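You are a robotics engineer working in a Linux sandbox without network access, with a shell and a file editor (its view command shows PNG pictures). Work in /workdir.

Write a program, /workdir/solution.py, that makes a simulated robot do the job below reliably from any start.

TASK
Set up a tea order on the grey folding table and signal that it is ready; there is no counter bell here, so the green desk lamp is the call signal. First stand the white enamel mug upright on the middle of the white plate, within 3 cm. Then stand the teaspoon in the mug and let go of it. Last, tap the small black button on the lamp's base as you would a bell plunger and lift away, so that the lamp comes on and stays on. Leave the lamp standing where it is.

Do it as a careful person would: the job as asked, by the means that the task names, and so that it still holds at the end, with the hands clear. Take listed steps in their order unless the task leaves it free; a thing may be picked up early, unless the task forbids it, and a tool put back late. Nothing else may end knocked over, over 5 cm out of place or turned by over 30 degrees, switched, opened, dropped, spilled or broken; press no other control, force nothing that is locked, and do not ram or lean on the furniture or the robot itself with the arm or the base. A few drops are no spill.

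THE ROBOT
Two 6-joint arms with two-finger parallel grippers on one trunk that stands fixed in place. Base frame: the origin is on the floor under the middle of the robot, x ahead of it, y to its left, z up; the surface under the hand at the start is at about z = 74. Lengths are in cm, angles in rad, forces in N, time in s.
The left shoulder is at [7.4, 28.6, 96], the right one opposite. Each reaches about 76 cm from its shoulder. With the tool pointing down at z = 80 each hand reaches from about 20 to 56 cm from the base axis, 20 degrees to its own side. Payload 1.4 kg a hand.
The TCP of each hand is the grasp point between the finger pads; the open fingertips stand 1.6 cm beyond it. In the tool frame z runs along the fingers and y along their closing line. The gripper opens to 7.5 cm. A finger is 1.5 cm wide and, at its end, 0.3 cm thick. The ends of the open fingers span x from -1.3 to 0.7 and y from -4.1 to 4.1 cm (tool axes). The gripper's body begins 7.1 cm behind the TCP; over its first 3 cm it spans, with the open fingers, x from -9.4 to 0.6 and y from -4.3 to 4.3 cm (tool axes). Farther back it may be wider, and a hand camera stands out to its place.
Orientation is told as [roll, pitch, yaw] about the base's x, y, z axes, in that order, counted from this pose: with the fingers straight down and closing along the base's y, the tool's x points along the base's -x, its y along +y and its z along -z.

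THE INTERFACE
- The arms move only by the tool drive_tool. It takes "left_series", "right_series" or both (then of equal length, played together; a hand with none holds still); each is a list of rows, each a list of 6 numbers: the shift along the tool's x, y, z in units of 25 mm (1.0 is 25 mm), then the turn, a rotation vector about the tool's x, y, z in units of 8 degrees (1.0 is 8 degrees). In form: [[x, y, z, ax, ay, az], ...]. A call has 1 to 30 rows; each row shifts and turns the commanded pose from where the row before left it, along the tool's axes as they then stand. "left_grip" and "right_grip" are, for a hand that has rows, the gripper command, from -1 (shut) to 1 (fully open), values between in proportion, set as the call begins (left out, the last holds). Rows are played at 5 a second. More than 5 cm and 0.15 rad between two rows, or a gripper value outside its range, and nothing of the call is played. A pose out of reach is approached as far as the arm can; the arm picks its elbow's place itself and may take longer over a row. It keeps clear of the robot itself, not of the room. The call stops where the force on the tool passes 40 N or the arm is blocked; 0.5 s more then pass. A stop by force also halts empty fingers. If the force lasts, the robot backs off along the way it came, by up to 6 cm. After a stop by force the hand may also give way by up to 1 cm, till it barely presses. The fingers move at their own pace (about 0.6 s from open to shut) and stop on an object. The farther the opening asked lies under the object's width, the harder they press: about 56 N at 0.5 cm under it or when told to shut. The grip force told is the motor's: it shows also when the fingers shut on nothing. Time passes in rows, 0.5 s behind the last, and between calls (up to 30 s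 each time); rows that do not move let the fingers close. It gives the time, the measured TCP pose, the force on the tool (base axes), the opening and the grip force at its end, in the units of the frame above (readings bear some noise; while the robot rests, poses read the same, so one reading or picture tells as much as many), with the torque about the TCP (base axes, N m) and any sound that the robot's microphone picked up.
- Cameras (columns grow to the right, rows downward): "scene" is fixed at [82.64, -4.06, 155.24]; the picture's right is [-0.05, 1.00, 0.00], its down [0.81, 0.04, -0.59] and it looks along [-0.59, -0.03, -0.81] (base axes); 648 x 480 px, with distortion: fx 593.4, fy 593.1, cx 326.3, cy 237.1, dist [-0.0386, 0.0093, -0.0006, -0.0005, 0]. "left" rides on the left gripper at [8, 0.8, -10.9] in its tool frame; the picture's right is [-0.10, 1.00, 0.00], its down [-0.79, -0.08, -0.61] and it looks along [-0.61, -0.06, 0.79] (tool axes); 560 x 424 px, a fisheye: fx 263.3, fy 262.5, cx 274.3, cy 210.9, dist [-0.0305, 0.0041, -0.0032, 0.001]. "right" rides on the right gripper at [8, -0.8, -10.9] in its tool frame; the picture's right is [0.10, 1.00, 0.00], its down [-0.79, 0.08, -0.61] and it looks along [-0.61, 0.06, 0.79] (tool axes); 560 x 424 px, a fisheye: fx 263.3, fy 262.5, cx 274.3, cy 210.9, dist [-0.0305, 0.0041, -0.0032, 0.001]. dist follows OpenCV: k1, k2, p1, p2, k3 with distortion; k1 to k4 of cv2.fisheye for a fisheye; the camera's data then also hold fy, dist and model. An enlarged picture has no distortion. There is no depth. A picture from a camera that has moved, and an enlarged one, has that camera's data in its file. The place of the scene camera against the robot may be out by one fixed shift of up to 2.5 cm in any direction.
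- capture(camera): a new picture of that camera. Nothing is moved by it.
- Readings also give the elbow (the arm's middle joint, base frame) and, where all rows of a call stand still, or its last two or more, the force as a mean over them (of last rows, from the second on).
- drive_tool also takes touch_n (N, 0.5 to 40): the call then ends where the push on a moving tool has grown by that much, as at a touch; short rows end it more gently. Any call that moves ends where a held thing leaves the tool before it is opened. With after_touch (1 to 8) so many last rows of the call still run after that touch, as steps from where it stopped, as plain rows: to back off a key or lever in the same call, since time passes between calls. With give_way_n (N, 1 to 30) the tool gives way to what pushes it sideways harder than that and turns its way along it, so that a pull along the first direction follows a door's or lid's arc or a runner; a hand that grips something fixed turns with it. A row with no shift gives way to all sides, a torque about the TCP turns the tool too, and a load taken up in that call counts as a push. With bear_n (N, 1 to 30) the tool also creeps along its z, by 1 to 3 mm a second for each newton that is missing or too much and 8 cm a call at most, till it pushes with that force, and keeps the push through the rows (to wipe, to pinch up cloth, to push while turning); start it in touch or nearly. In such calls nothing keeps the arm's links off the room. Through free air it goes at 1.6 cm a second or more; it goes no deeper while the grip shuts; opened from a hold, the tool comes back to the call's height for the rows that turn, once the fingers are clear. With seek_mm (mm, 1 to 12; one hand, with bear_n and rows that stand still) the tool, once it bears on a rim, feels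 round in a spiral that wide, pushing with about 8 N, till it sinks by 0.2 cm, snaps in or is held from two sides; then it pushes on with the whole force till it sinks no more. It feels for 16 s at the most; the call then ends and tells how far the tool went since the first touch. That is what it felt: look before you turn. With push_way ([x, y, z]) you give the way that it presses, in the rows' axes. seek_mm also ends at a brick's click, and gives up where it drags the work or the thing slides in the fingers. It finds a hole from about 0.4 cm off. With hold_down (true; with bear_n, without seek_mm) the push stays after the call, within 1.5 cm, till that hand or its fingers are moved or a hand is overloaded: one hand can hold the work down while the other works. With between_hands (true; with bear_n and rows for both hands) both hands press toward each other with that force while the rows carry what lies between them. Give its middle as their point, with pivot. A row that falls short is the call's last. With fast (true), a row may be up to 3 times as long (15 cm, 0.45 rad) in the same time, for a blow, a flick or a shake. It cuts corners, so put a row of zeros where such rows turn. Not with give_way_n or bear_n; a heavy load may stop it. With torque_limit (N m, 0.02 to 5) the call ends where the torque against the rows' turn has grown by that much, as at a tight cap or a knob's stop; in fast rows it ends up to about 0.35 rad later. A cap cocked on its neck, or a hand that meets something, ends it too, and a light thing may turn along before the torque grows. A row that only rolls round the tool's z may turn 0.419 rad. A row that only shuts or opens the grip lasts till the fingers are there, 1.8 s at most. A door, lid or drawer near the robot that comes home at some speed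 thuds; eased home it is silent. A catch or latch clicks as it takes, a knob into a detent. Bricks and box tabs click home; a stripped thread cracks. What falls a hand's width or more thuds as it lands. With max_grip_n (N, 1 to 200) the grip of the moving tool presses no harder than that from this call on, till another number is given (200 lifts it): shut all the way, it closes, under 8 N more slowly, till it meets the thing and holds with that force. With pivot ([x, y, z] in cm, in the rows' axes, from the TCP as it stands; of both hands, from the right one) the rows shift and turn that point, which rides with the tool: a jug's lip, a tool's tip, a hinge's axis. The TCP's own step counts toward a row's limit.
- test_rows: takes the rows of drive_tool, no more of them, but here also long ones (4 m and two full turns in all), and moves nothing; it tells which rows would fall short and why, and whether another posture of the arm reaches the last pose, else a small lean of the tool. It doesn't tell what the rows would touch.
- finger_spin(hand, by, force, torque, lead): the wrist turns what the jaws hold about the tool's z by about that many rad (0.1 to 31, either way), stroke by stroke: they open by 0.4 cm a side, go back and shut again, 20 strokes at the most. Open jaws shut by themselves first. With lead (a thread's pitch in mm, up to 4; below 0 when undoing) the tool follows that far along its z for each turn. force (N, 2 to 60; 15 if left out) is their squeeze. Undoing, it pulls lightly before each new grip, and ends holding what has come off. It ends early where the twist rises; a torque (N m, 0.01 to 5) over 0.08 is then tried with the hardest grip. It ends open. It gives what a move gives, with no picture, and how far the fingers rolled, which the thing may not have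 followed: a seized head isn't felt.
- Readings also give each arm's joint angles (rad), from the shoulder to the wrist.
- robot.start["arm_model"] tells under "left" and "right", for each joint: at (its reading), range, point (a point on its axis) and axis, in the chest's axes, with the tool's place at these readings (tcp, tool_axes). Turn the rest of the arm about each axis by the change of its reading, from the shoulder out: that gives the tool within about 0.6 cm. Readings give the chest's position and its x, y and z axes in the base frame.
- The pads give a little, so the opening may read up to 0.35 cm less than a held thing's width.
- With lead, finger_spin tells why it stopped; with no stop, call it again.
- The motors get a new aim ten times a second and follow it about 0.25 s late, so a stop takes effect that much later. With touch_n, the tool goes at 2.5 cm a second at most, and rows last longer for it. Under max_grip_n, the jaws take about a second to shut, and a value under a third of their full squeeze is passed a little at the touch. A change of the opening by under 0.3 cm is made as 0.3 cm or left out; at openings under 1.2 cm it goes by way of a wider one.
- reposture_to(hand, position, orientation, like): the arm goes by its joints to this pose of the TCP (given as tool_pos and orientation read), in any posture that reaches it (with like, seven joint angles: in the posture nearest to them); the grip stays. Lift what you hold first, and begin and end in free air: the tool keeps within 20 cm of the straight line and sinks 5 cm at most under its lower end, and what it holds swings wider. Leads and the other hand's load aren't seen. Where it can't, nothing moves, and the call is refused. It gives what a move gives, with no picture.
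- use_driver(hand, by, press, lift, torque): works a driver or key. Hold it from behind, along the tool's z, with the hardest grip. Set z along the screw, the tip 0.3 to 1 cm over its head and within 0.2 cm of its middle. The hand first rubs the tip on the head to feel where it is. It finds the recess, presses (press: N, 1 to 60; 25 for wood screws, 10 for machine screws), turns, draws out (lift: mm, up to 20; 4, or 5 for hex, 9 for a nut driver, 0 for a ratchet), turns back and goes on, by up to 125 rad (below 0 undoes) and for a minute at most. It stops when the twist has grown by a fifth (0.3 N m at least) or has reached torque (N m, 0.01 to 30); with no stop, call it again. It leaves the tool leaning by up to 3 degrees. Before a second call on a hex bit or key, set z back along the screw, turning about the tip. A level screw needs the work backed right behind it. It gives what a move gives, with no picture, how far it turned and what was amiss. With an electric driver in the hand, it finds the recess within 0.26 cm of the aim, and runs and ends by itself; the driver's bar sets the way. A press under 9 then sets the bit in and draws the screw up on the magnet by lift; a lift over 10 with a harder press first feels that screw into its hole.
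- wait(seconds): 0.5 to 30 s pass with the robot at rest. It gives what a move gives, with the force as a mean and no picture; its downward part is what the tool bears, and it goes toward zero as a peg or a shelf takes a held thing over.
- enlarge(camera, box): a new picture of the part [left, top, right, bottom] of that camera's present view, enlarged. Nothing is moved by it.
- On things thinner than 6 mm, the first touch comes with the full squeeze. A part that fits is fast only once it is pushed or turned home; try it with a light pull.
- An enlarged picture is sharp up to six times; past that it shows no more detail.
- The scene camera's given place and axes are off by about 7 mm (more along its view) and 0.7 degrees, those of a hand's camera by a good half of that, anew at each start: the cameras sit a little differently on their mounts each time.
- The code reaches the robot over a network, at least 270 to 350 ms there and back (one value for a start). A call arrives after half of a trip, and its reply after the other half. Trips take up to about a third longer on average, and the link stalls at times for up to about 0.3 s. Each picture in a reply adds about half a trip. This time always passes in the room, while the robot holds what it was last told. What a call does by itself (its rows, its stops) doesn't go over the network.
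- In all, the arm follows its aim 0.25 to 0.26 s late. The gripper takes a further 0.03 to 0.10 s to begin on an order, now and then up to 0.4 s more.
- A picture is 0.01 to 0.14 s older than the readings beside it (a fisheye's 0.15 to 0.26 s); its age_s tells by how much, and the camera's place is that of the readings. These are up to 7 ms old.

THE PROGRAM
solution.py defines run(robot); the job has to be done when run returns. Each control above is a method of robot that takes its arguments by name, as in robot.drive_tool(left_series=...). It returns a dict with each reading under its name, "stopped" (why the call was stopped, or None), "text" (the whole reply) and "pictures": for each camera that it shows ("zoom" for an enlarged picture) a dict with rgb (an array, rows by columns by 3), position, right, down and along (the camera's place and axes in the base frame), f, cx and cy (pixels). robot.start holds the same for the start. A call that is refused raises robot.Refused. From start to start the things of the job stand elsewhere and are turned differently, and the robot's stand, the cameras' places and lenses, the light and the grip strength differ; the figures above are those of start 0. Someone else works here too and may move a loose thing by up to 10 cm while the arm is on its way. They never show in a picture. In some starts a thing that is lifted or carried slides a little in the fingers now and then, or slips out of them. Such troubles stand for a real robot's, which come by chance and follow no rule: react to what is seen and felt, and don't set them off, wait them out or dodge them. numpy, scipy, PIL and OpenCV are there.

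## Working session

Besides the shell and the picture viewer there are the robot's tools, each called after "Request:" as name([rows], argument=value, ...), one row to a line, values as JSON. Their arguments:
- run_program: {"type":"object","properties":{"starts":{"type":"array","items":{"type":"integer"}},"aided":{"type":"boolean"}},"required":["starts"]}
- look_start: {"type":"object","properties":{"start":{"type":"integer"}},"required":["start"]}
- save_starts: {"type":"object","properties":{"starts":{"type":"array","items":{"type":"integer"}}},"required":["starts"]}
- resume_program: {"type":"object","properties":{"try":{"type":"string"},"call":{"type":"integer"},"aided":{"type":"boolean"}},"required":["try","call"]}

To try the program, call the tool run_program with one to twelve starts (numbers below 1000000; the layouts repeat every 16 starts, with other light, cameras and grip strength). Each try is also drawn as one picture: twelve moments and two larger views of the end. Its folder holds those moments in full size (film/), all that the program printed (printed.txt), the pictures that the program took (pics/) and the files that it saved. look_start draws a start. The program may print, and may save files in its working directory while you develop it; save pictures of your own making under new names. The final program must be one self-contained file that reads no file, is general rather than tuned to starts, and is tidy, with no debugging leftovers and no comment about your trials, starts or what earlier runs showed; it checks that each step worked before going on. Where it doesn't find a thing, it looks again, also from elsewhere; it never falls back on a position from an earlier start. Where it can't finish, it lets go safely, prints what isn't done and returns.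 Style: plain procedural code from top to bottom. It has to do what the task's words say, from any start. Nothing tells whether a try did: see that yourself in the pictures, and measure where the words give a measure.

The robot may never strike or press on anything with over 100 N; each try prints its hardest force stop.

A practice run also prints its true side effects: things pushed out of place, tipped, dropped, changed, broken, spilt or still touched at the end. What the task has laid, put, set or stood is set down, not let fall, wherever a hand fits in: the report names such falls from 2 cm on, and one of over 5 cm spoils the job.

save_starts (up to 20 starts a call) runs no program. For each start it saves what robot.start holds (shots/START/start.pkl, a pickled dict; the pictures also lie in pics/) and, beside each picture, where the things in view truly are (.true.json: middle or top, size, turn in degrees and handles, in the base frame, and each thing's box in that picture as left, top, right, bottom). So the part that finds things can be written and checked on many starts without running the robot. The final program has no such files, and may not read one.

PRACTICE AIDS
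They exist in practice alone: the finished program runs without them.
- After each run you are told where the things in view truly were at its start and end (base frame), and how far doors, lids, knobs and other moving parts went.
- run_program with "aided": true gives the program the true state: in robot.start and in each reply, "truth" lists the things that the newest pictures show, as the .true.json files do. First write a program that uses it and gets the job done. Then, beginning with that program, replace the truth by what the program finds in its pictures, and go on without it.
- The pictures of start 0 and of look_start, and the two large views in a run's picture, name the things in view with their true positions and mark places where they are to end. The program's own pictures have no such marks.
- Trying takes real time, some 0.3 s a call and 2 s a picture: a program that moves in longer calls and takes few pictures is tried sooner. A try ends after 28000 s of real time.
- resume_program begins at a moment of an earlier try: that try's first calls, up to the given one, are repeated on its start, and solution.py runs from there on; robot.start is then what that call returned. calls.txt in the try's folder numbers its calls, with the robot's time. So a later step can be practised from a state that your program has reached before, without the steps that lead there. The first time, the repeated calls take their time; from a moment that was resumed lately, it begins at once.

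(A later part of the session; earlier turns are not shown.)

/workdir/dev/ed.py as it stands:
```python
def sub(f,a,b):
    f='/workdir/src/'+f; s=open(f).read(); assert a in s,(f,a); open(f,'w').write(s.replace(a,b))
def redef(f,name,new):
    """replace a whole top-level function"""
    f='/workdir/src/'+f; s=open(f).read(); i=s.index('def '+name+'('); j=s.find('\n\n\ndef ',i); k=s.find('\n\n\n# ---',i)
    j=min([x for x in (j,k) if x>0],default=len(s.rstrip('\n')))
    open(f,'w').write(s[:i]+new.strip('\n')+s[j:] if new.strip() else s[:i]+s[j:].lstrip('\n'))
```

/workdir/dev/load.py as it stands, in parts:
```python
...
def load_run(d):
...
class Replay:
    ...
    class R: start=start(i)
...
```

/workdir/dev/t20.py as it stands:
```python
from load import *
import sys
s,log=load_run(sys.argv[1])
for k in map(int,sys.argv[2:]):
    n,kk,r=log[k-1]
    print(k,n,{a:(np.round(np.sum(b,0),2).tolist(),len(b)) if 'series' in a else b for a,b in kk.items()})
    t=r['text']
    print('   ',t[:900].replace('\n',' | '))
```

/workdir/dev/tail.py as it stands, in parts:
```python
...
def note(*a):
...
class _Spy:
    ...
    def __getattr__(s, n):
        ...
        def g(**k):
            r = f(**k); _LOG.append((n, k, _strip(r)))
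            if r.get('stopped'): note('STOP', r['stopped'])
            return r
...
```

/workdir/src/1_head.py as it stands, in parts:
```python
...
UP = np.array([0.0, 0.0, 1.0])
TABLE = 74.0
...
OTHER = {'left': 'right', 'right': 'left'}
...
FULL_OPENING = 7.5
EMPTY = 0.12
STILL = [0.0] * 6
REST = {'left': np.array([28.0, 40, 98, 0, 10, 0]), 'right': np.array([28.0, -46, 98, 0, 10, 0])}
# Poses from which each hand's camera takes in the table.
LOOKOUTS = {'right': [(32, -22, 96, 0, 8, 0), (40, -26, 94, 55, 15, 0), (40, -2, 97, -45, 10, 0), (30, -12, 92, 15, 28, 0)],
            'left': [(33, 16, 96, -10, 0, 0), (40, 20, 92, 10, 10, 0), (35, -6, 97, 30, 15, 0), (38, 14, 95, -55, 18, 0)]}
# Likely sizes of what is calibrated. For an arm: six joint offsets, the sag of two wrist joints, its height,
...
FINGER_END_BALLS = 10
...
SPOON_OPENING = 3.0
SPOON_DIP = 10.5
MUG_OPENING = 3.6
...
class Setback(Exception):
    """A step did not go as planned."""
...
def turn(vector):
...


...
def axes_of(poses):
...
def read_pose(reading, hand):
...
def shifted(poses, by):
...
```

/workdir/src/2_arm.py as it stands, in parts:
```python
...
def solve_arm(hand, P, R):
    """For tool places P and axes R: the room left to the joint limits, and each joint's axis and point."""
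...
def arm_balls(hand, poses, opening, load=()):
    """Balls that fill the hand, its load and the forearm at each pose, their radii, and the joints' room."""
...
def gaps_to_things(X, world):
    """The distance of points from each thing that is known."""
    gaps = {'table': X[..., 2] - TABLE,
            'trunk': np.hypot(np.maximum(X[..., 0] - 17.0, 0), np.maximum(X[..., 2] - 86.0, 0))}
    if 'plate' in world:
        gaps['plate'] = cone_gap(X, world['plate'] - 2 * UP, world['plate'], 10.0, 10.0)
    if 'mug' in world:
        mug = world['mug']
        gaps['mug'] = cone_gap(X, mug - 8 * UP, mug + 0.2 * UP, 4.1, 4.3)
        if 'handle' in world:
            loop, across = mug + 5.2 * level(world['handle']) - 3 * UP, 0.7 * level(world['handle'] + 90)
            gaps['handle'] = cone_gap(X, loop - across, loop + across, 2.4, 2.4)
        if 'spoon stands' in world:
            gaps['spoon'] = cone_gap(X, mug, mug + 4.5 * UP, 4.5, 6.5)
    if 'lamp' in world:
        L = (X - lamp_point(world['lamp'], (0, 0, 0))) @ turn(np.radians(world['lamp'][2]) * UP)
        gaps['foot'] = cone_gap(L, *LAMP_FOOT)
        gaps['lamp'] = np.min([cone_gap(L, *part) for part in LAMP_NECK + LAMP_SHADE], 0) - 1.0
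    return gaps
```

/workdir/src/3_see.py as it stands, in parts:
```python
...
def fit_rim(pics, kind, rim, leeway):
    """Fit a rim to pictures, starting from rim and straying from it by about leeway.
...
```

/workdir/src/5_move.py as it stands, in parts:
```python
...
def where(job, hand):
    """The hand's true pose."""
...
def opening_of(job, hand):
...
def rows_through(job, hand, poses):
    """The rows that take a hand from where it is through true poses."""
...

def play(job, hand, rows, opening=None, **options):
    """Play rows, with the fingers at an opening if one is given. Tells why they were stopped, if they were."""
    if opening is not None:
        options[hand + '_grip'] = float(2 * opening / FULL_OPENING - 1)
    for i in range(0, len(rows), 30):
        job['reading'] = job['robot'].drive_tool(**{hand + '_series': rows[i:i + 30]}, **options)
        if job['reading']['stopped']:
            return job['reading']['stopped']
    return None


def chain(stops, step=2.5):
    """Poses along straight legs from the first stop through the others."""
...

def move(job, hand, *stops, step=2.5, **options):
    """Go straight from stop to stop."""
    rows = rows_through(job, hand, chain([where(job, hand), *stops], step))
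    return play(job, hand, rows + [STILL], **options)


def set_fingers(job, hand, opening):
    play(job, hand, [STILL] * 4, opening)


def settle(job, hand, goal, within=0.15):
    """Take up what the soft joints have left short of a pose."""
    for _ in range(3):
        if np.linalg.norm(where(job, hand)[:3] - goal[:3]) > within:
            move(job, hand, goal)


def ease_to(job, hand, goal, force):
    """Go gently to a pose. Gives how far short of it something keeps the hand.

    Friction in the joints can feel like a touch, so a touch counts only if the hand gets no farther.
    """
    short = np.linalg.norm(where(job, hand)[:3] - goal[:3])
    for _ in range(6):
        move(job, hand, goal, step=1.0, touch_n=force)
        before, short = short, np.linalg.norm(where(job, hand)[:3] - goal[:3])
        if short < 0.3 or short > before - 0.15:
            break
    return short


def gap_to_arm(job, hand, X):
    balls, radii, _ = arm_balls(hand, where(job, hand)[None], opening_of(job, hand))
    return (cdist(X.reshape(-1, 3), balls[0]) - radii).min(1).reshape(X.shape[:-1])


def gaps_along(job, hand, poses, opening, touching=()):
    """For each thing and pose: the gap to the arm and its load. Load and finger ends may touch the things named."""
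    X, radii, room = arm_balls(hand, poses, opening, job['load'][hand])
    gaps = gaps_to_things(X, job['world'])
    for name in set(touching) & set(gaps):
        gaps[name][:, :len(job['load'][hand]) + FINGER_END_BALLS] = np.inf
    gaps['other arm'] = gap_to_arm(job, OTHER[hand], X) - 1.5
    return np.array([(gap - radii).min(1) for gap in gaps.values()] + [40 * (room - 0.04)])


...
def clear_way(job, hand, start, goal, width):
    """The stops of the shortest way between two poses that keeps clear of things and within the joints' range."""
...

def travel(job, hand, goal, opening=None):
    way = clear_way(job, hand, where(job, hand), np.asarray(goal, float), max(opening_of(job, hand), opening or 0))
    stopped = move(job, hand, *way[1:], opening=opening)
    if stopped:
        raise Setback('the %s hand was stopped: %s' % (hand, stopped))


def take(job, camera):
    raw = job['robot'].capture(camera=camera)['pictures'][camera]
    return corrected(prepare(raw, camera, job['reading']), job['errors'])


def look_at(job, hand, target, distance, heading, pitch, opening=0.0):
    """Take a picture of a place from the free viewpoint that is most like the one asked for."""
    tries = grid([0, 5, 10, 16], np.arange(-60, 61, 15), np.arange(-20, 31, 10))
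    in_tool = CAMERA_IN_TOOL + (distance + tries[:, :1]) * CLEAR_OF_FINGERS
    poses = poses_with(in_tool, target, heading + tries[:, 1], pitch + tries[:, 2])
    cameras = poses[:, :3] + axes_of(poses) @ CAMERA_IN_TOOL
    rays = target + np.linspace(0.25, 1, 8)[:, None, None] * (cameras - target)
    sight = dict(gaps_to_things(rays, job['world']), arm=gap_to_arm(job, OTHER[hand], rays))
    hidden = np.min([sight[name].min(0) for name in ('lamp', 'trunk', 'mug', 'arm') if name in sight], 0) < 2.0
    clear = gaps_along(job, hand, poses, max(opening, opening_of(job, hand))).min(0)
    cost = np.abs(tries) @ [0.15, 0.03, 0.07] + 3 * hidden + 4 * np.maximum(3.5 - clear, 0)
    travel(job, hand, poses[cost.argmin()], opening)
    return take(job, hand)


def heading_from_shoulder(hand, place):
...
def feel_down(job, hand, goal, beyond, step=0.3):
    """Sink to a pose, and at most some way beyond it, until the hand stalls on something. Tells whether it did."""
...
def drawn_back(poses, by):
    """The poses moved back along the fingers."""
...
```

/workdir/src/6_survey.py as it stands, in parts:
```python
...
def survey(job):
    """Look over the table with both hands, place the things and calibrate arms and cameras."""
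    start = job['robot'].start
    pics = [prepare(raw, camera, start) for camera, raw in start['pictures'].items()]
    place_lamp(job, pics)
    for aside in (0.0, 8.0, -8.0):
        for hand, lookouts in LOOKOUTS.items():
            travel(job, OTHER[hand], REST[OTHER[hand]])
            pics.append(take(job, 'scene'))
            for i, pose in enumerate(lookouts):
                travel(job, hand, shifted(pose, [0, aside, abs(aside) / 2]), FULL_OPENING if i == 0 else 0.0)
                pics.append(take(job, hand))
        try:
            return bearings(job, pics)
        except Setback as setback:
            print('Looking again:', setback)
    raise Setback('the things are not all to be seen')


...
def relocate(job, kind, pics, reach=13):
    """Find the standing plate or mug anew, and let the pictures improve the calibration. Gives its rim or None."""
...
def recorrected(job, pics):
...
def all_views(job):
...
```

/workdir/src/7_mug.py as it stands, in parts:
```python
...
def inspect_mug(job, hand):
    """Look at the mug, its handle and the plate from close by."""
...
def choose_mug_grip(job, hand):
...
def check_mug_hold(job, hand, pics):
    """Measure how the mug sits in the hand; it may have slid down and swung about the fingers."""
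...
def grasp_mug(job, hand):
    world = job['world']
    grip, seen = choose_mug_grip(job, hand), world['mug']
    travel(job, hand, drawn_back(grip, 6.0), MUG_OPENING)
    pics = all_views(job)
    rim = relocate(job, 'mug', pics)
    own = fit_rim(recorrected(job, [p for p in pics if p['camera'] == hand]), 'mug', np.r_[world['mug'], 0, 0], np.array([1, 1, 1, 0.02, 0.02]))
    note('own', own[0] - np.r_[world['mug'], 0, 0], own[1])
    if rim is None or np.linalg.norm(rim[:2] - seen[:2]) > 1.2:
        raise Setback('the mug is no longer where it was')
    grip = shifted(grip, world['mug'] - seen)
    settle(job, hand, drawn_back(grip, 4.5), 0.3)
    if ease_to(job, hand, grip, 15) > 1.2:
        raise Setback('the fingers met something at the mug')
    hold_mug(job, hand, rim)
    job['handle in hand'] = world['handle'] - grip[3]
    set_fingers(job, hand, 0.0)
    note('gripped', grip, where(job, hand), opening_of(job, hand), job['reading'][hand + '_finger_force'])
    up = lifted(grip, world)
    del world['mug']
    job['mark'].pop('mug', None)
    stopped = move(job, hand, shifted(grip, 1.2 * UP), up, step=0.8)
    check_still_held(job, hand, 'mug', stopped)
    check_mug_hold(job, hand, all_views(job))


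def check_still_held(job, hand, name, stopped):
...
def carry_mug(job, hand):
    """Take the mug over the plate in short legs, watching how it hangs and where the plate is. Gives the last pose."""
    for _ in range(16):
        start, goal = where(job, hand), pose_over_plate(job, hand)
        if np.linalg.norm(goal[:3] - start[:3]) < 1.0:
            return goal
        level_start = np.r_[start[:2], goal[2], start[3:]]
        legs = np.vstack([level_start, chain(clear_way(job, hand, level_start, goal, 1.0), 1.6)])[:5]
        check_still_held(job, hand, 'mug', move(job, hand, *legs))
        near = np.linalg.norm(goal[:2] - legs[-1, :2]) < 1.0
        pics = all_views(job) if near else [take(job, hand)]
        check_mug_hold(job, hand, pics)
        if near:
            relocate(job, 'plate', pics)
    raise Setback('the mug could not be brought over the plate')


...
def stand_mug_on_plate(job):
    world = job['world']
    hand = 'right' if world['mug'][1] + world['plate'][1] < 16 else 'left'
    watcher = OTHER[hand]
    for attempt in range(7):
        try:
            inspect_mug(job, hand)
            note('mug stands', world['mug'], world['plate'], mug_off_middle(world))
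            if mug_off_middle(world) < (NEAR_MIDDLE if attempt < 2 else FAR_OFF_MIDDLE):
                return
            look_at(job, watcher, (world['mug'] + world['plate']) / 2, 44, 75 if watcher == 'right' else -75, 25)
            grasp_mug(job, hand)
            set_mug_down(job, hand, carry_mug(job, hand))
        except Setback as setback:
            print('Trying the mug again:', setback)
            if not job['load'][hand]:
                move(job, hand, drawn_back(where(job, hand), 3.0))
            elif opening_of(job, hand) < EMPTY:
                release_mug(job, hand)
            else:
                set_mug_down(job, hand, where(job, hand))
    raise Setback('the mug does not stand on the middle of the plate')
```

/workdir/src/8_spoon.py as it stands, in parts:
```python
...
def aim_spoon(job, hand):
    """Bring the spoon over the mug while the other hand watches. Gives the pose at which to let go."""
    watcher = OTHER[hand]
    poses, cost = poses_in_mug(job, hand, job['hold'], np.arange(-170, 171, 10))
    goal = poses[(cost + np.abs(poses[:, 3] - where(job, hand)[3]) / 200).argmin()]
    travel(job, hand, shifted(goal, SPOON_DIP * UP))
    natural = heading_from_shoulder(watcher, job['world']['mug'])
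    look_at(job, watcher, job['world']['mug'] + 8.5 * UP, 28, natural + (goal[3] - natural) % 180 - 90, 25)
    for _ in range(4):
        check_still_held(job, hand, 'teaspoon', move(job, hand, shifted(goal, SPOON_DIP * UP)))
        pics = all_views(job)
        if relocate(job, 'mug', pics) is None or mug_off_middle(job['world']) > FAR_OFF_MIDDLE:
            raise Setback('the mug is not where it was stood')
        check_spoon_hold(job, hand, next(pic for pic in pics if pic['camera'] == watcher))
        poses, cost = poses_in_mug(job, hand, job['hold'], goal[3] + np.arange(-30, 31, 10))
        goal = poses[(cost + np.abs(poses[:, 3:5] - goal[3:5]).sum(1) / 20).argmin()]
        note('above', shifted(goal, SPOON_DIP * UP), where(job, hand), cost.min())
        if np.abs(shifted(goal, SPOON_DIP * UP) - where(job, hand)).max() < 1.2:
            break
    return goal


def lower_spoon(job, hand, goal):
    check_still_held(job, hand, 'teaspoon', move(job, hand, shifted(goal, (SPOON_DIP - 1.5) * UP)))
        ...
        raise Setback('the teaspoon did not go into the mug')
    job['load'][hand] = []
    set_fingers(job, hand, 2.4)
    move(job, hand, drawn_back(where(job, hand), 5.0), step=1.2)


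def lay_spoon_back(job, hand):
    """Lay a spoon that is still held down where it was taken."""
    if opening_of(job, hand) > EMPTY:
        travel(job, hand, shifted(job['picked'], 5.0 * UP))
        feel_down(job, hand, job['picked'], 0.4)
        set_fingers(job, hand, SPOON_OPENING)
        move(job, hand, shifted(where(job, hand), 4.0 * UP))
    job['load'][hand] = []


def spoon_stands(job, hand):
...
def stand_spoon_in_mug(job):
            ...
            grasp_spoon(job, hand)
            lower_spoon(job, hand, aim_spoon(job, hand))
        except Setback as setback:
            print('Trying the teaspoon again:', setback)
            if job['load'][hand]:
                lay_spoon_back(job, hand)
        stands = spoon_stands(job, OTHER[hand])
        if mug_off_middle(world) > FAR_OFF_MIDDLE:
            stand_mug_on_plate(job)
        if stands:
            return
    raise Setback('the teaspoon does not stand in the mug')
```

```bash
cd /workdir; cat > dev/t23.py <<'E'
from load import *
import re
out=[]
for d in sorted(glob.glob('/workdir/runs/01[3-9]*')+glob.glob('/workdir/runs/0[2-9]*')):
    if not os.path.exists(d+'/log.pkl'): continue
    s,log=pickle.load(open(d+'/log.pkl','rb')); last=s
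    for k,(n,kk,r) in enumerate(log):
        if n!='drive_tool': continue
        h='left' if 'left_series' in kk else 'right'
        p=read_pose(last,h); P=p[:3].copy(); R=axes_of(p)
        for row in kk[h+'_series']:
            P=P+R@np.array(row[:3])*2.5; R=R@turn(np.radians(np.array(row[3:])*8))
        want=P-p[:3]; got=read_pose(r,h)[:3]-p[:3]; L=np.linalg.norm(want)
        if L>0.6 and not r['stopped'] and 'out of reach' not in r['text']:
            out.append((L-got@want/L,L,got@want/L,want[2],d[-11:],k+1,kk.get('touch_n')))
        if 'out of reach' in r['text'] and 'other arm' not in r['text'] and k>20: print(d[-11:],k+1,re.search(r'out of reach[^\n]*',r['text']).group(0)[45:],p.round(0))
        last=r
out.sort(reverse=True)
for o in out[:8]: print(np.round(o[:4],2),o[4:])
print()
for o in [o for o in out if o[2]<0.3][:12]: print(np.round(o[:4],2),o[4:])
print(len(out),np.percentile([o[0] for o in out],[50,90,99]))
E
python3 dev/t23.py; grep -h "\] hold" runs/01[5-7]*/notes.txt | grep -o "\[[0-9.]*, [0-9.]*, [0-9.]*\] [0-9.]*$" | tr -d '[],' | awk '{l+=$1; if($1>0.3)n++; if($2<m||!m)m=$2; c++} END{print c,n,l/c,m}'; grep -h "\] hold" runs/01[0-7]*/notes.txt | grep -o "\] \[[0-9.]*\] [0-9.]*$" | sort | head -5
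```

```text
017_start44 93 n: row 18 (row 18: the arm would meet the robot's body; short by 1.2 cm and 0.017 rad) [29. 39. 98.  2. 12. -1.]
[2.27 4.   1.73 4.  ] ('016_start14', 88, None)
[2.19 4.   1.81 4.  ] ('017_start37', 81, None)
[2.12 4.   1.87 4.  ] ('017_start44', 91, None)
[1.82 4.   2.18 4.  ] ('017_start43', 85, None)
[1.74 5.   3.26 3.68] ('017_start42', 180, None)
[ 1.68  7.86  6.18 -7.85] ('017_start36', 174, 12)
[ 1.59  8.32  6.72 -8.32] ('/015_start0', 130, 12)
[1.48 3.55 2.06 2.93] ('017_start39', 48, None)

[ 1.47  0.87 -0.6   0.86] ('/013_start9', 37, 10)
[ 1.36  1.3  -0.07 -1.3 ] ('017_start43', 83, 15)
[ 1.28  1.03 -0.25 -0.98] ('017_start39', 102, None)
[ 1.13  0.85 -0.28  0.8 ] ('017_start44', 126, 10)
[ 1.1   1.02 -0.07  1.02] ('016_start14', 117, 10)
[ 1.05  0.9  -0.15  0.86] ('017_start42', 200, 10)
[ 1.05  1.   -0.05  1.  ] ('017_start39', 124, 10)
[0.98 1.02 0.04 1.02] ('/014_start0', 98, 10)
[0.91 0.92 0.01 0.89] ('/015_start0', 152, 10)
[0.87 1.01 0.14 1.01] ('/015_start3', 171, 10)
[0.86 0.89 0.04 0.84] ('/016_start8', 142, 10)
[ 0.79  0.83  0.03 -0.82] ('/016_start8', 120, 12)
809 [0.09854367 0.67555296 1.47419142]
59 7 0.0950847 0.01
] [0.28] 1.25
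] [0.28] 1.25
] [0.33] 1.25
] [0.56] 0.7
] [0.57] 0.75
```

```bash
cd /workdir; grep "\] hold" runs/01[0-7]*/notes.txt | awk '$NF>0.9' | cut -c6-150; grep "\] hold" runs/01[5-7]*/notes.txt | grep -E "\[0\.[3-9][0-9]*, [0-9.]*, [0-9.]*\] [0-9.]*$" | cut -c6-150; python3 dev/t20.py 017_start44 93 | cut -c1-1000
```

```text
016_start14/notes.txt:[41] hold [58.05, -5.56, 82.65, -0.02, 0.05] [0.87, -0.06, 0.24, 0.04, 0.12] [0.43, 0.06, 0.62] 1.25
016_start14/notes.txt:[43] hold [52.65, -6.13, 85.46, 0.02, 0.15] [-0.1, -0.3, 0.17, 0.03, -0.04] [0.33] 1.25
016_start14/notes.txt:[45] hold [46.5, -6.09, 85.21, 0.02, 0.14] [-0.04, 0.01, 0.14, 0.03, -0.05] [0.28] 1.25
016_start14/notes.txt:[47] hold [40.53, -6.82, 85.13, 0.02, 0.13] [-0.26, -0.25, 0.16, 0.03, -0.05] [0.28] 1.25
016_start14/notes.txt:[51] hold [35.8, -7.22, 85.03, 0.02, 0.11] [-0.64, 0.46, -1.0, 0.06, 0.01] [0.01, 0.01, 0.82] 1.25
016_start14/notes.txt:[55] hold [36.08, -7.17, 85.41, 0.07, 0.12] [0.53, -0.36, 1.27, -0.03, -0.04] [0.33, 0.17, 0.72] 1.25
016_start14/notes.txt:[59] hold [36.12, -7.3, 85.26, 0.04, 0.08] [0.16, -0.16, -0.03, -0.0, 0.0] [0.18, 0.24, 0.67] 1.25
015_start3/notes.txt:[94] hold [44.18, -12.72, 84.6, -0.0, 0.03] [0.51, -0.0, -1.73, -0.1, -0.05] [0.32, 0.68, 0.22] 0.6
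015_start3/notes.txt:[98] hold [43.85, -12.74, 84.46, -0.11, -0.0] [0.01, -0.03, -0.02, 0.01, -0.0] [0.32, 0.68, 0.1] 0.6
015_start3/notes.txt:[102] hold [44.39, -12.08, 85.75, -0.09, -0.03] [0.04, 0.01, 0.06, -0.01, 0.01] [0.38, 0.67, 0.14] 0.6
016_start14/notes.txt:[41] hold [58.05, -5.56, 82.65, -0.02, 0.05] [0.87, -0.06, 0.24, 0.04, 0.12] [0.43, 0.06, 0.62] 1.25
016_start14/notes.txt:[55] hold [36.08, -7.17, 85.41, 0.07, 0.12] [0.53, -0.36, 1.27, -0.03, -0.04] [0.33, 0.17, 0.72] 1.25
017_start37/notes.txt:[48] hold [42.76, -15.29, 85.4, 0.13, 0.07] [0.06, 0.03, -0.11, -0.0, -0.01] [0.35, 0.76, 0.54] 0.53
017_start43/notes.txt:[61] hold [40.37, -5.55, 85.25, -0.05, 0.09] [-0.01, -0.05, -0.02, 0.01, -0.02] [0.36, 0.64, 0.28] 0.64
93 drive_tool {'left_series': ([4.12, -19.1, -3.1, 1.36, -5.13, 1.48], 21), 'left_grip': -1.0}
    t: 158.7 | left_tool_pos: [13.5, -1.03, 101.75] | left_orientation: [-0.096, -0.832, -0.131] | left_contact_force: [0.7, 2.0, -1.9] | left_wrist_torque: [0.0, 0.06, 0.02] | left_opening: 0.0 | left_finger_force: 45.7 | left_joint angles: [1.625, -0.021, 0.0, 1.792, 1.147, 2.386, 1.354] | left_elbow: [5.91, 28.6, 122.39] | left hand out of reach, approached as far as the arm can: row 18 (row 18: the arm would meet the robot's body; short by 1.2 cm and 0.017 rad) | right_tool_pos: [35.27, -14.76, 97.34] | right_orientation: [-0.033, 0.788, 2.052] | right_contact_force: [1.4, 2.3, 0.0] | right_wrist_torque: [0.03, 0.07, 0.03] | right_opening: 0.65 | right_finger_force: 60.0 | right_joint angles: [0.911, 0.471, 0.0, 1.609, 1.422, 2.29, -1.018] | right_elbow: [14.59, -19.01, 119.5] | left joints allow a turn about the tool's z of: [0.698, 0.0] | chest position: [0.01, 0.0, 96.01] | chest axes: [[1.0, 0.0, 0.0], [0.0, 1.0, 0.0], [0.
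```

```bash
cd /workdir; cat > dev/t24.py <<'E'
from load import *
s,log=load_run('017_start44'); r=log[92][2]; p=read_pose(r,'left'); X,rad,_=arm_balls('left',p[None],0.)
g=np.hypot(X[0,:,0],X[0,:,1])-rad; print(p.round(1),g.min(),g.argmin(),X[0,g.argmin()])
import re
print(re.search(r'out of reach[^\n]*',log[15][2]['text']), read_pose(log[15][2],'left').round(1))
s,log=load_run('017_start42'); print(re.findall(r'out of reach[^\n]*',log[15][2]['text']), read_pose(log[15][2],'left').round(1))
for h in LOOKOUTS:
  for aside in (0,8,-8):
    P=shifted(np.array(LOOKOUTS[h]),[0,aside,abs(aside)/2]); print(h,solve_arm(h,P[:,:3],axes_of(P))[0].round(2))
E
python3 dev/t24.py
```

```text
[ 13.5  -1.  101.8 -11.6  47.8  -3.7] -0.1380464675949269 34 [ -0.63108835   1.96300277 103.2346806 ]Traceback (most recent call last):
  File "/workdir/dev/t24.py", line 5, in <module>
    print(re.search(r'out of reach[^\n]*',log[15][2]['text']), read_pose(log[15][2],'left').round(1))
                                                               ~~~~~~~~~^^^^^^^^^^^^^^^^^^^
  File "/workdir/src/1_head.py", line 135, in read_pose
    R = Rotation.from_euler('xyz', reading[hand + '_orientation']).as_matrix() @ TOOL_DOWN
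                                   ~~~~~~~^^^^^^^^^^^^^^^^^^^^^^^
KeyError: 'left_orientation'
```

```bash
cd /workdir; cat > dev/t24.py <<'E'
from load import *
import re
for h in LOOKOUTS:
  for aside in (0,8,-8):
    P=shifted(np.array(LOOKOUTS[h]),[0,aside,abs(aside)/2]); print(h,solve_arm(h,P[:,:3],axes_of(P))[0].round(2))
for d in sorted(glob.glob('/workdir/runs/01[5-9]*')):
    s,log=pickle.load(open(d+'/log.pkl','rb'))
    for k,(n,kk,r) in enumerate(log):
        if 'at its end' in r['text']: print(d[-10:],k+1,re.findall(r'out of reach[^\n]*',r['text']))
E
python3 dev/t24.py
cat > dev/e30.py <<'E'
from ed import *
sub('2_arm.py',"""            'trunk': np.hypot(np.maximum(X[..., 0] - 17.0, 0), np.maximum(X[..., 2] - 86.0, 0))}""",
"""            'trunk': np.minimum(np.hypot(np.maximum(X[..., 0] - 17.0, 0), np.maximum(X[..., 2] - 86.0, 0)),
                                np.hypot(X[..., 0] + 3.0, X[..., 1]) - 5.0)}""")
redef('5_move.py','play','''
def play(job, hand, rows, opening=None, **options):
    """Play rows, with the fingers at an opening if one is given. Tells why they were stopped, if they were."""
    if opening is not None:
        options[hand + '_grip'] = float(2 * opening / FULL_OPENING - 1)
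    for i in range(0, len(rows), 30):
        job['reading'] = job['robot'].drive_tool(**{hand + '_series': rows[i:i + 30]}, **options)
        if job['reading']['stopped'] or 'out of reach' in job['reading']['text']:
            break
    return job['reading']['stopped']
''')
redef('5_move.py','move','''
def move(job, hand, *stops, step=2.5, **options):
    """Go straight from stop to stop. If the other arm is in the way, it goes back toward its rest."""
    other = OTHER[hand]
    for _ in range(5):
        poses = chain([where(job, hand), *stops], step)
        stopped = play(job, hand, rows_through(job, hand, poses) + [STILL], **options)
        if 'meet the other arm' not in job['reading']['text']:
            break
        stops = poses[np.linalg.norm((poses - where(job, hand)) / [1, 1, 1, 2, 2, 2], axis=1).argmin():]
        back = chain(clear_way(job, other, where(job, other), REST[other], opening_of(job, other)))
        play(job, other, rows_through(job, other, back[:3]) + [STILL])
    return stopped


def short_of(job, hand, goal):
    return np.linalg.norm(where(job, hand)[:3] - goal[:3])
''')
redef('5_move.py','settle','''
def settle(job, hand, goal, within=0.15):
    """Take up what the soft joints have left short of a pose."""
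    for _ in range(3):
        if short_of(job, hand, goal) > within:
            move(job, hand, goal)
''')
redef('5_move.py','ease_to','''
def ease_to(job, hand, goal, force):
    """Go gently to a pose. Gives how far short of it something keeps the hand.

    Friction in the joints can feel like a touch, so a touch counts only if two tries get the hand no farther.
    """
    shorts = [np.inf, short_of(job, hand, goal)]
    for _ in range(8):
        move(job, hand, goal, step=1.0, touch_n=force)
        shorts.append(short_of(job, hand, goal))
        if shorts[-1] < 0.3 or shorts[-1] > shorts[-3] - 0.2:
            break
    return shorts[-1]
''')
redef('5_move.py','gap_to_arm','''
def gap_to_arm(job, hand, X, planned=()):
    """The distance of points from an arm, as it stands and in any poses planned for it."""
    balls, radii, _ = arm_balls(hand, np.array([where(job, hand), *planned]), opening_of(job, hand))
    gaps = cdist(X.reshape(-1, 3), balls.reshape(-1, 3)) - np.tile(radii, len(balls))
    return gaps.min(1).reshape(X.shape[:-1])
''')
redef('5_move.py','gaps_along','''
def gaps_along(job, hand, poses, opening, touching=(), others=()):
    """For each thing and pose: the gap to the arm and its load. Load and finger ends may touch the things named.

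    The last two entries stand for the other arm, which needs a wide berth, and for the joints' limits.
    """
    X, radii, room = arm_balls(hand, poses, opening, job['load'][hand])
    gaps = gaps_to_things(X, job['world'])
    for name in set(touching) & set(gaps):
        gaps[name][:, :len(job['load'][hand]) + FINGER_END_BALLS] = np.inf
    to_arm = (gap_to_arm(job, OTHER[hand], X, others) - radii).min(1)
    return np.array([(gap - radii).min(1) for gap in gaps.values()] + [0.4 * to_arm, 40 * (room - 0.04)])
''')
redef('5_move.py','travel','''
def travel(job, hand, goal, opening=None):
    """Go to a pose by a clear way, and set the fingers only once the hand is there."""
    way = clear_way(job, hand, where(job, hand), goal, max(opening_of(job, hand), opening or 0))
    stopped = move(job, hand, *way[1:])
    if stopped or short_of(job, hand, goal) > 4.0:
        raise Setback('the %s hand did not arrive: %s' % (hand, stopped or 'out of reach'))
    if opening is not None and abs(opening - opening_of(job, hand)) > 0.3:
        set_fingers(job, hand, opening)
''')
sub('5_move.py','''def look_at(job, hand, target, distance, heading, pitch, opening=0.0):
    """Take a picture of a place from the free viewpoint that is most like the one asked for."""''','''def look_at(job, hand, target, distance, heading, pitch, others=()):
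    """Take a picture of a place from the viewpoint most like the one asked for that leaves the other arm its poses."""''')
sub('5_move.py',"clear = gaps_along(job, hand, poses, max(opening, opening_of(job, hand))).min(0)","clear = gaps_along(job, hand, poses, opening_of(job, hand), others=others).min(0)")
sub('5_move.py',"travel(job, hand, poses[cost.argmin()], opening)","travel(job, hand, poses[cost.argmin()], 0.0)")
E
python3 dev/e30.py; grep -n "look_at(\|travel(" src/*.py | cut -c1-190
```

```text
right [ 0.42  0.51 -0.    0.85]
right [ 0.23  0.38 -0.43  0.72]
right [ 0.26  0.3  -0.01  0.75]
left [ 0.26  0.54 -0.1   0.58]
left [0.12 0.42 0.   0.39]
left [ 0.03  0.32 -0.7   0.39]
015_start0 17 ['out of reach, approached as far as the arm can: row 11 (row 11: joint 4 at its end (1 is at the shoulder); short by 1.3 cm and 0.017 rad)']
15_start13 17 ['out of reach, approached as far as the arm can: row 11 (row 11: joint 4 at its end (1 is at the shoulder); short by 1.3 cm and 0.017 rad)']
015_start3 17 ['out of reach, approached as far as the arm can: row 11 (row 11: joint 4 at its end (1 is at the shoulder); short by 1.3 cm and 0.017 rad)']
16_start14 17 ['out of reach, approached as far as the arm can: row 11 (row 11: joint 4 at its end (1 is at the shoulder); short by 1.3 cm and 0.017 rad)']
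016_start6 17 ['out of reach, approached as far as the arm can: row 11 (row 11: joint 4 at its end (1 is at the shoulder); short by 1.3 cm and 0.017 rad)']
016_start8 17 ['out of reach, approached as far as the arm can: row 11 (row 11: joint 4 at its end (1 is at the shoulder); short by 1.2 cm and 0.017 rad)']
17_start34 17 ['out of reach, approached as far as the arm can: row 11 (row 11: joint 4 at its end (1 is at the shoulder); short by 1.3 cm and 0.017 rad)']
17_start36 17 ['out of reach, approached as far as the arm can: row 11 (row 11: joint 4 at its end (1 is at the shoulder); short by 1.3 cm and 0.017 rad)']
17_start37 17 ['out of reach, approached as far as the arm can: row 11 (row 11: joint 4 at its end (1 is at the shoulder); short by 1.8 cm and 0.017 rad)']
17_start39 17 ['out of reach, approached as far as the arm can: row 11 (row 11: joint 4 at its end (1 is at the shoulder); short by 1.3 cm and 0.017 rad)']
17_start42 17 ['out of reach, approached as far as the arm can: row 11 (row 11: joint 4 at its end (1 is at the shoulder); short by 1.3 cm and 0.017 rad)']
17_start43 17 ['out of reach, approached as far as the arm can: row 11 (row 11: joint 4 at its end (1 is at the shoulder); short by 1.3 cm and 0.017 rad)']
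17_start44 17 ['out of reach, approached as far as the arm can: row 11 (row 11: joint 4 at its end (1 is at the shoulder); short by 1.3 cm and 0.017 rad)']
17_start47 17 ['out of reach, approached as far as the arm can: row 11 (row 11: joint 4 at its end (1 is at the shoulder); short by 1.3 cm and 0.017 rad)']
src/5_move.py:134:def travel(job, hand, goal, opening=None):
src/5_move.py:149:def look_at(job, hand, target, distance, heading, pitch, others=()):
src/5_move.py:160:    travel(job, hand, poses[cost.argmin()], 0.0)
src/6_survey.py:57:            travel(job, OTHER[hand], REST[OTHER[hand]])
src/6_survey.py:60:                travel(job, hand, shifted(pose, [0, aside, abs(aside) / 2]), FULL_OPENING if i == 0 else 0.0)
src/7_mug.py:8:        pics = recorrected(job, pics[-2:]) + [look_at(job, hand, world['mug'], distance, heading, 10)]
src/7_mug.py:89:    travel(job, hand, drawn_back(grip, 6.0), MUG_OPENING)
src/7_mug.py:179:            look_at(job, watcher, (world['mug'] + world['plate']) / 2, 44, 75 if watcher == 'right' else -75, 25)
src/8_spoon.py:8:        pic = look_at(job, hand, target, distance, heading_from_shoulder(hand, target) + turned, 0)
src/8_spoon.py:68:    travel(job, hand, shifted(grip, 4.0 * UP), SPOON_OPENING)
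src/8_spoon.py:108:    travel(job, hand, shifted(goal, SPOON_DIP * UP))
src/8_spoon.py:110:    look_at(job, watcher, job['world']['mug'] + 8.5 * UP, 28, natural + (goal[3] - natural) % 180 - 90, 25)
src/8_spoon.py:140:        travel(job, hand, shifted(job['picked'], 5.0 * UP))
src/8_spoon.py:151:    travel(job, OTHER[hand], REST[OTHER[hand]])
src/8_spoon.py:153:        pics.append(look_at(job, hand, world['mug'], 24, heading_from_shoulder(hand, world['mug']) + turned, 0))
src/8_spoon.py:170:            travel(job, OTHER[hand], REST[OTHER[hand]])
src/9_lamp.py:40:    travel(job, hand, shifted(tap, (HOVER + 1.0) * UP), 0.0)
src/9_lamp.py:65:        if sight_button(job, look_at(job, hand, world['button'], 22, heading, 15), 3.0):
src/9_lamp.py:69:        look_at(job, hand, world['button'], 38, heading, 25)
src/9_lamp.py:78:            travel(job, OTHER[hand], REST[OTHER[hand]])
src/9_zrun.py:19:            travel(job, hand, REST[hand])
```

```bash
cd /workdir; cat > dev/t24.py <<'E'
from load import *
for h,ps in (('right',[(40,-2,97,-45,10,0),(40,-2,95,-45,12,0),(39,-4,95,-40,13,0),(38,-4,95,-38,15,0)]),('left',[(35,-6,97,30,15,0),(35,-4,95,25,18,0),(35,-3,95,22,18,0),(34,-3,94,22,20,0)])):
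    P=np.array(ps,float); print(h,solve_arm(h,P[:,:3],axes_of(P))[0].round(2))
E
python3 dev/t24.py
```

```text
right [-0.    0.1   0.19  0.23]
left [-0.1   0.16  0.21  0.28]
```

```bash
cd /workdir; cat > dev/e31.py <<'E'
from ed import *
sub('1_head.py','(40, -2, 97, -45, 10, 0)','(39, -4, 95, -40, 13, 0)')
sub('1_head.py','(35, -6, 97, 30, 15, 0)','(35, -3, 95, 22, 18, 0)')
sub('6_survey.py',"""            for i, pose in enumerate(lookouts):
                travel(job, hand, shifted(pose, [0, aside, abs(aside) / 2]), FULL_OPENING if i == 0 else 0.0)
                pics.append(take(job, hand))
""","""            poses = shifted(lookouts, [0, aside, 0])
            for i, pose in enumerate(poses[gaps_along(job, hand, poses, FULL_OPENING).min(0) > 1.0]):
                travel(job, hand, pose, FULL_OPENING if i == 0 else 0.0)
                pics.append(take(job, hand))
""")
sub('7_mug.py',"""    grip, seen = choose_mug_grip(job, hand), world['mug']
    travel(job, hand, drawn_back(grip, 6.0), MUG_OPENING)
    pics = all_views(job)
    rim = relocate(job, 'mug', pics)
    own = fit_rim(recorrected(job, [p for p in pics if p['camera'] == hand]), 'mug', np.r_[world['mug'], 0, 0], np.array([1, 1, 1, 0.02, 0.02]))
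    note('own', own[0] - np.r_[world['mug'], 0, 0], own[1])
""","""    grip, seen = choose_mug_grip(job, hand), world['mug']
    course = [shifted(grip, t * (world['plate'] - seen) * [1, 1, 0] + up * UP) for t in (0, 0.5, 1) for up in (0, 8)]
    look_at(job, OTHER[hand], (seen + world['plate']) / 2, 44, 75 if hand == 'left' else -75, 25, course)
    travel(job, hand, drawn_back(grip, 6.0), MUG_OPENING)
    rim = relocate(job, 'mug', all_views(job))
""")
sub('7_mug.py',"""        near = np.linalg.norm(goal[:2] - legs[-1, :2]) < 1.0
        pics = all_views(job) if near else [take(job, hand)]
        check_mug_hold(job, hand, pics)
        if near:
""","""        pics = all_views(job)
        check_mug_hold(job, hand, pics)
        if short_of(job, hand, goal) < 2.0:
""")
sub('7_mug.py',"""    watcher = OTHER[hand]
    for attempt in range(7):
        try:
            inspect_mug(job, hand)""","""    for attempt in range(7):
        try:
            travel(job, OTHER[hand], REST[OTHER[hand]])
            inspect_mug(job, hand)""")
sub('7_mug.py',"""            look_at(job, watcher, (world['mug'] + world['plate']) / 2, 44, 75 if watcher == 'right' else -75, 25)
""","")
sub('8_spoon.py',"""    travel(job, hand, shifted(goal, SPOON_DIP * UP))
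    natural = heading_from_shoulder(watcher, job['world']['mug'])
    look_at(job, watcher, job['world']['mug'] + 8.5 * UP, 28, natural + (goal[3] - natural) % 180 - 90, 25)
""","""    travel(job, hand, shifted(goal, SPOON_DIP * UP))
    natural = heading_from_shoulder(watcher, job['world']['mug'])
    side = natural + (goal[3] - natural) % 180 - 90
    look_at(job, watcher, job['world']['mug'] + 8.5 * UP, 28, side, 25, [goal, drawn_back(goal, 5.0)])
""")
redef('8_spoon.py','lower_spoon','''
def put_spoon_in(job, hand):
    """Lower the spoon into the mug and let go; if it meets the rim, lift it and aim again."""
    for _ in range(3):
        goal = aim_spoon(job, hand)
        check_still_held(job, hand, 'teaspoon', move(job, hand, shifted(goal, (SPOON_DIP - 1.5) * UP)))
        if ease_to(job, hand, goal, 12) < 3.0:
            note('down', goal, where(job, hand))
            let_go(job, hand, 2.4, 5.0)
            return
        note('not down', goal, where(job, hand))
        move(job, hand, shifted(goal, SPOON_DIP * UP))
    raise Setback('the teaspoon does not go into the mug')
''')
sub('8_spoon.py',"lower_spoon(job, hand, aim_spoon(job, hand))","put_spoon_in(job, hand)")
redef('8_spoon.py','lay_spoon_back','''
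def lay_spoon_back(job, hand):
    """Lay a spoon that is still held down where it was taken."""
    if opening_of(job, hand) > EMPTY:
        travel(job, OTHER[hand], REST[OTHER[hand]])
        travel(job, hand, shifted(job['picked'], 5.0 * UP))
        feel_down(job, hand, job['picked'], 0.4)
        let_go(job, hand, SPOON_OPENING, 5.0)
    job['load'][hand] = []
''')
sub('7_mug.py',"""    job['load'][hand] = []
    set_fingers(job, hand, MUG_OPENING)
    move(job, hand, drawn_back(where(job, hand), 6.0), step=1.2)
""","""    let_go(job, hand, MUG_OPENING, 6.0)
""")
open('/workdir/src/5_move.py','a').write('''

def let_go(job, hand, opening, back):
    job['load'][hand] = []
    set_fingers(job, hand, opening)
    move(job, hand, drawn_back(where(job, hand), back), step=1.2)
''')
sub('9_zrun.py',"""        try:
            travel(job, hand, REST[hand])
""","""        try:
            if job['load'][hand]:
                pose = where(job, hand)
                ease_to(job, hand, shifted(pose, (TABLE - pose[2]) * UP), 10)
                let_go(job, hand, MUG_OPENING, 6.0)
            travel(job, hand, REST[hand])
""")
sub('5_move.py',"""            break
    return job['reading']['stopped']""","""            note('short', hand, job['reading']['text'].split('as the arm can:')[-1][:70]) if not job['reading']['stopped'] else 0
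            break
    return job['reading']['stopped']""")
sub('5_move.py',"""    travel(job, hand, poses[cost.argmin()], 0.0)""","""    note('watch', tries[cost.argmin()], cost.min(), clear[cost.argmin()]) if len(others) else 0
    travel(job, hand, poses[cost.argmin()], 0.0)""")
E
python3 dev/e31.py; sed -i "s/note('STOP', r\['stopped'\])/note('STOP', r['stopped'][:75])/" dev/tail.py; python3 dev/build.py
```

```text
1475 lines
```

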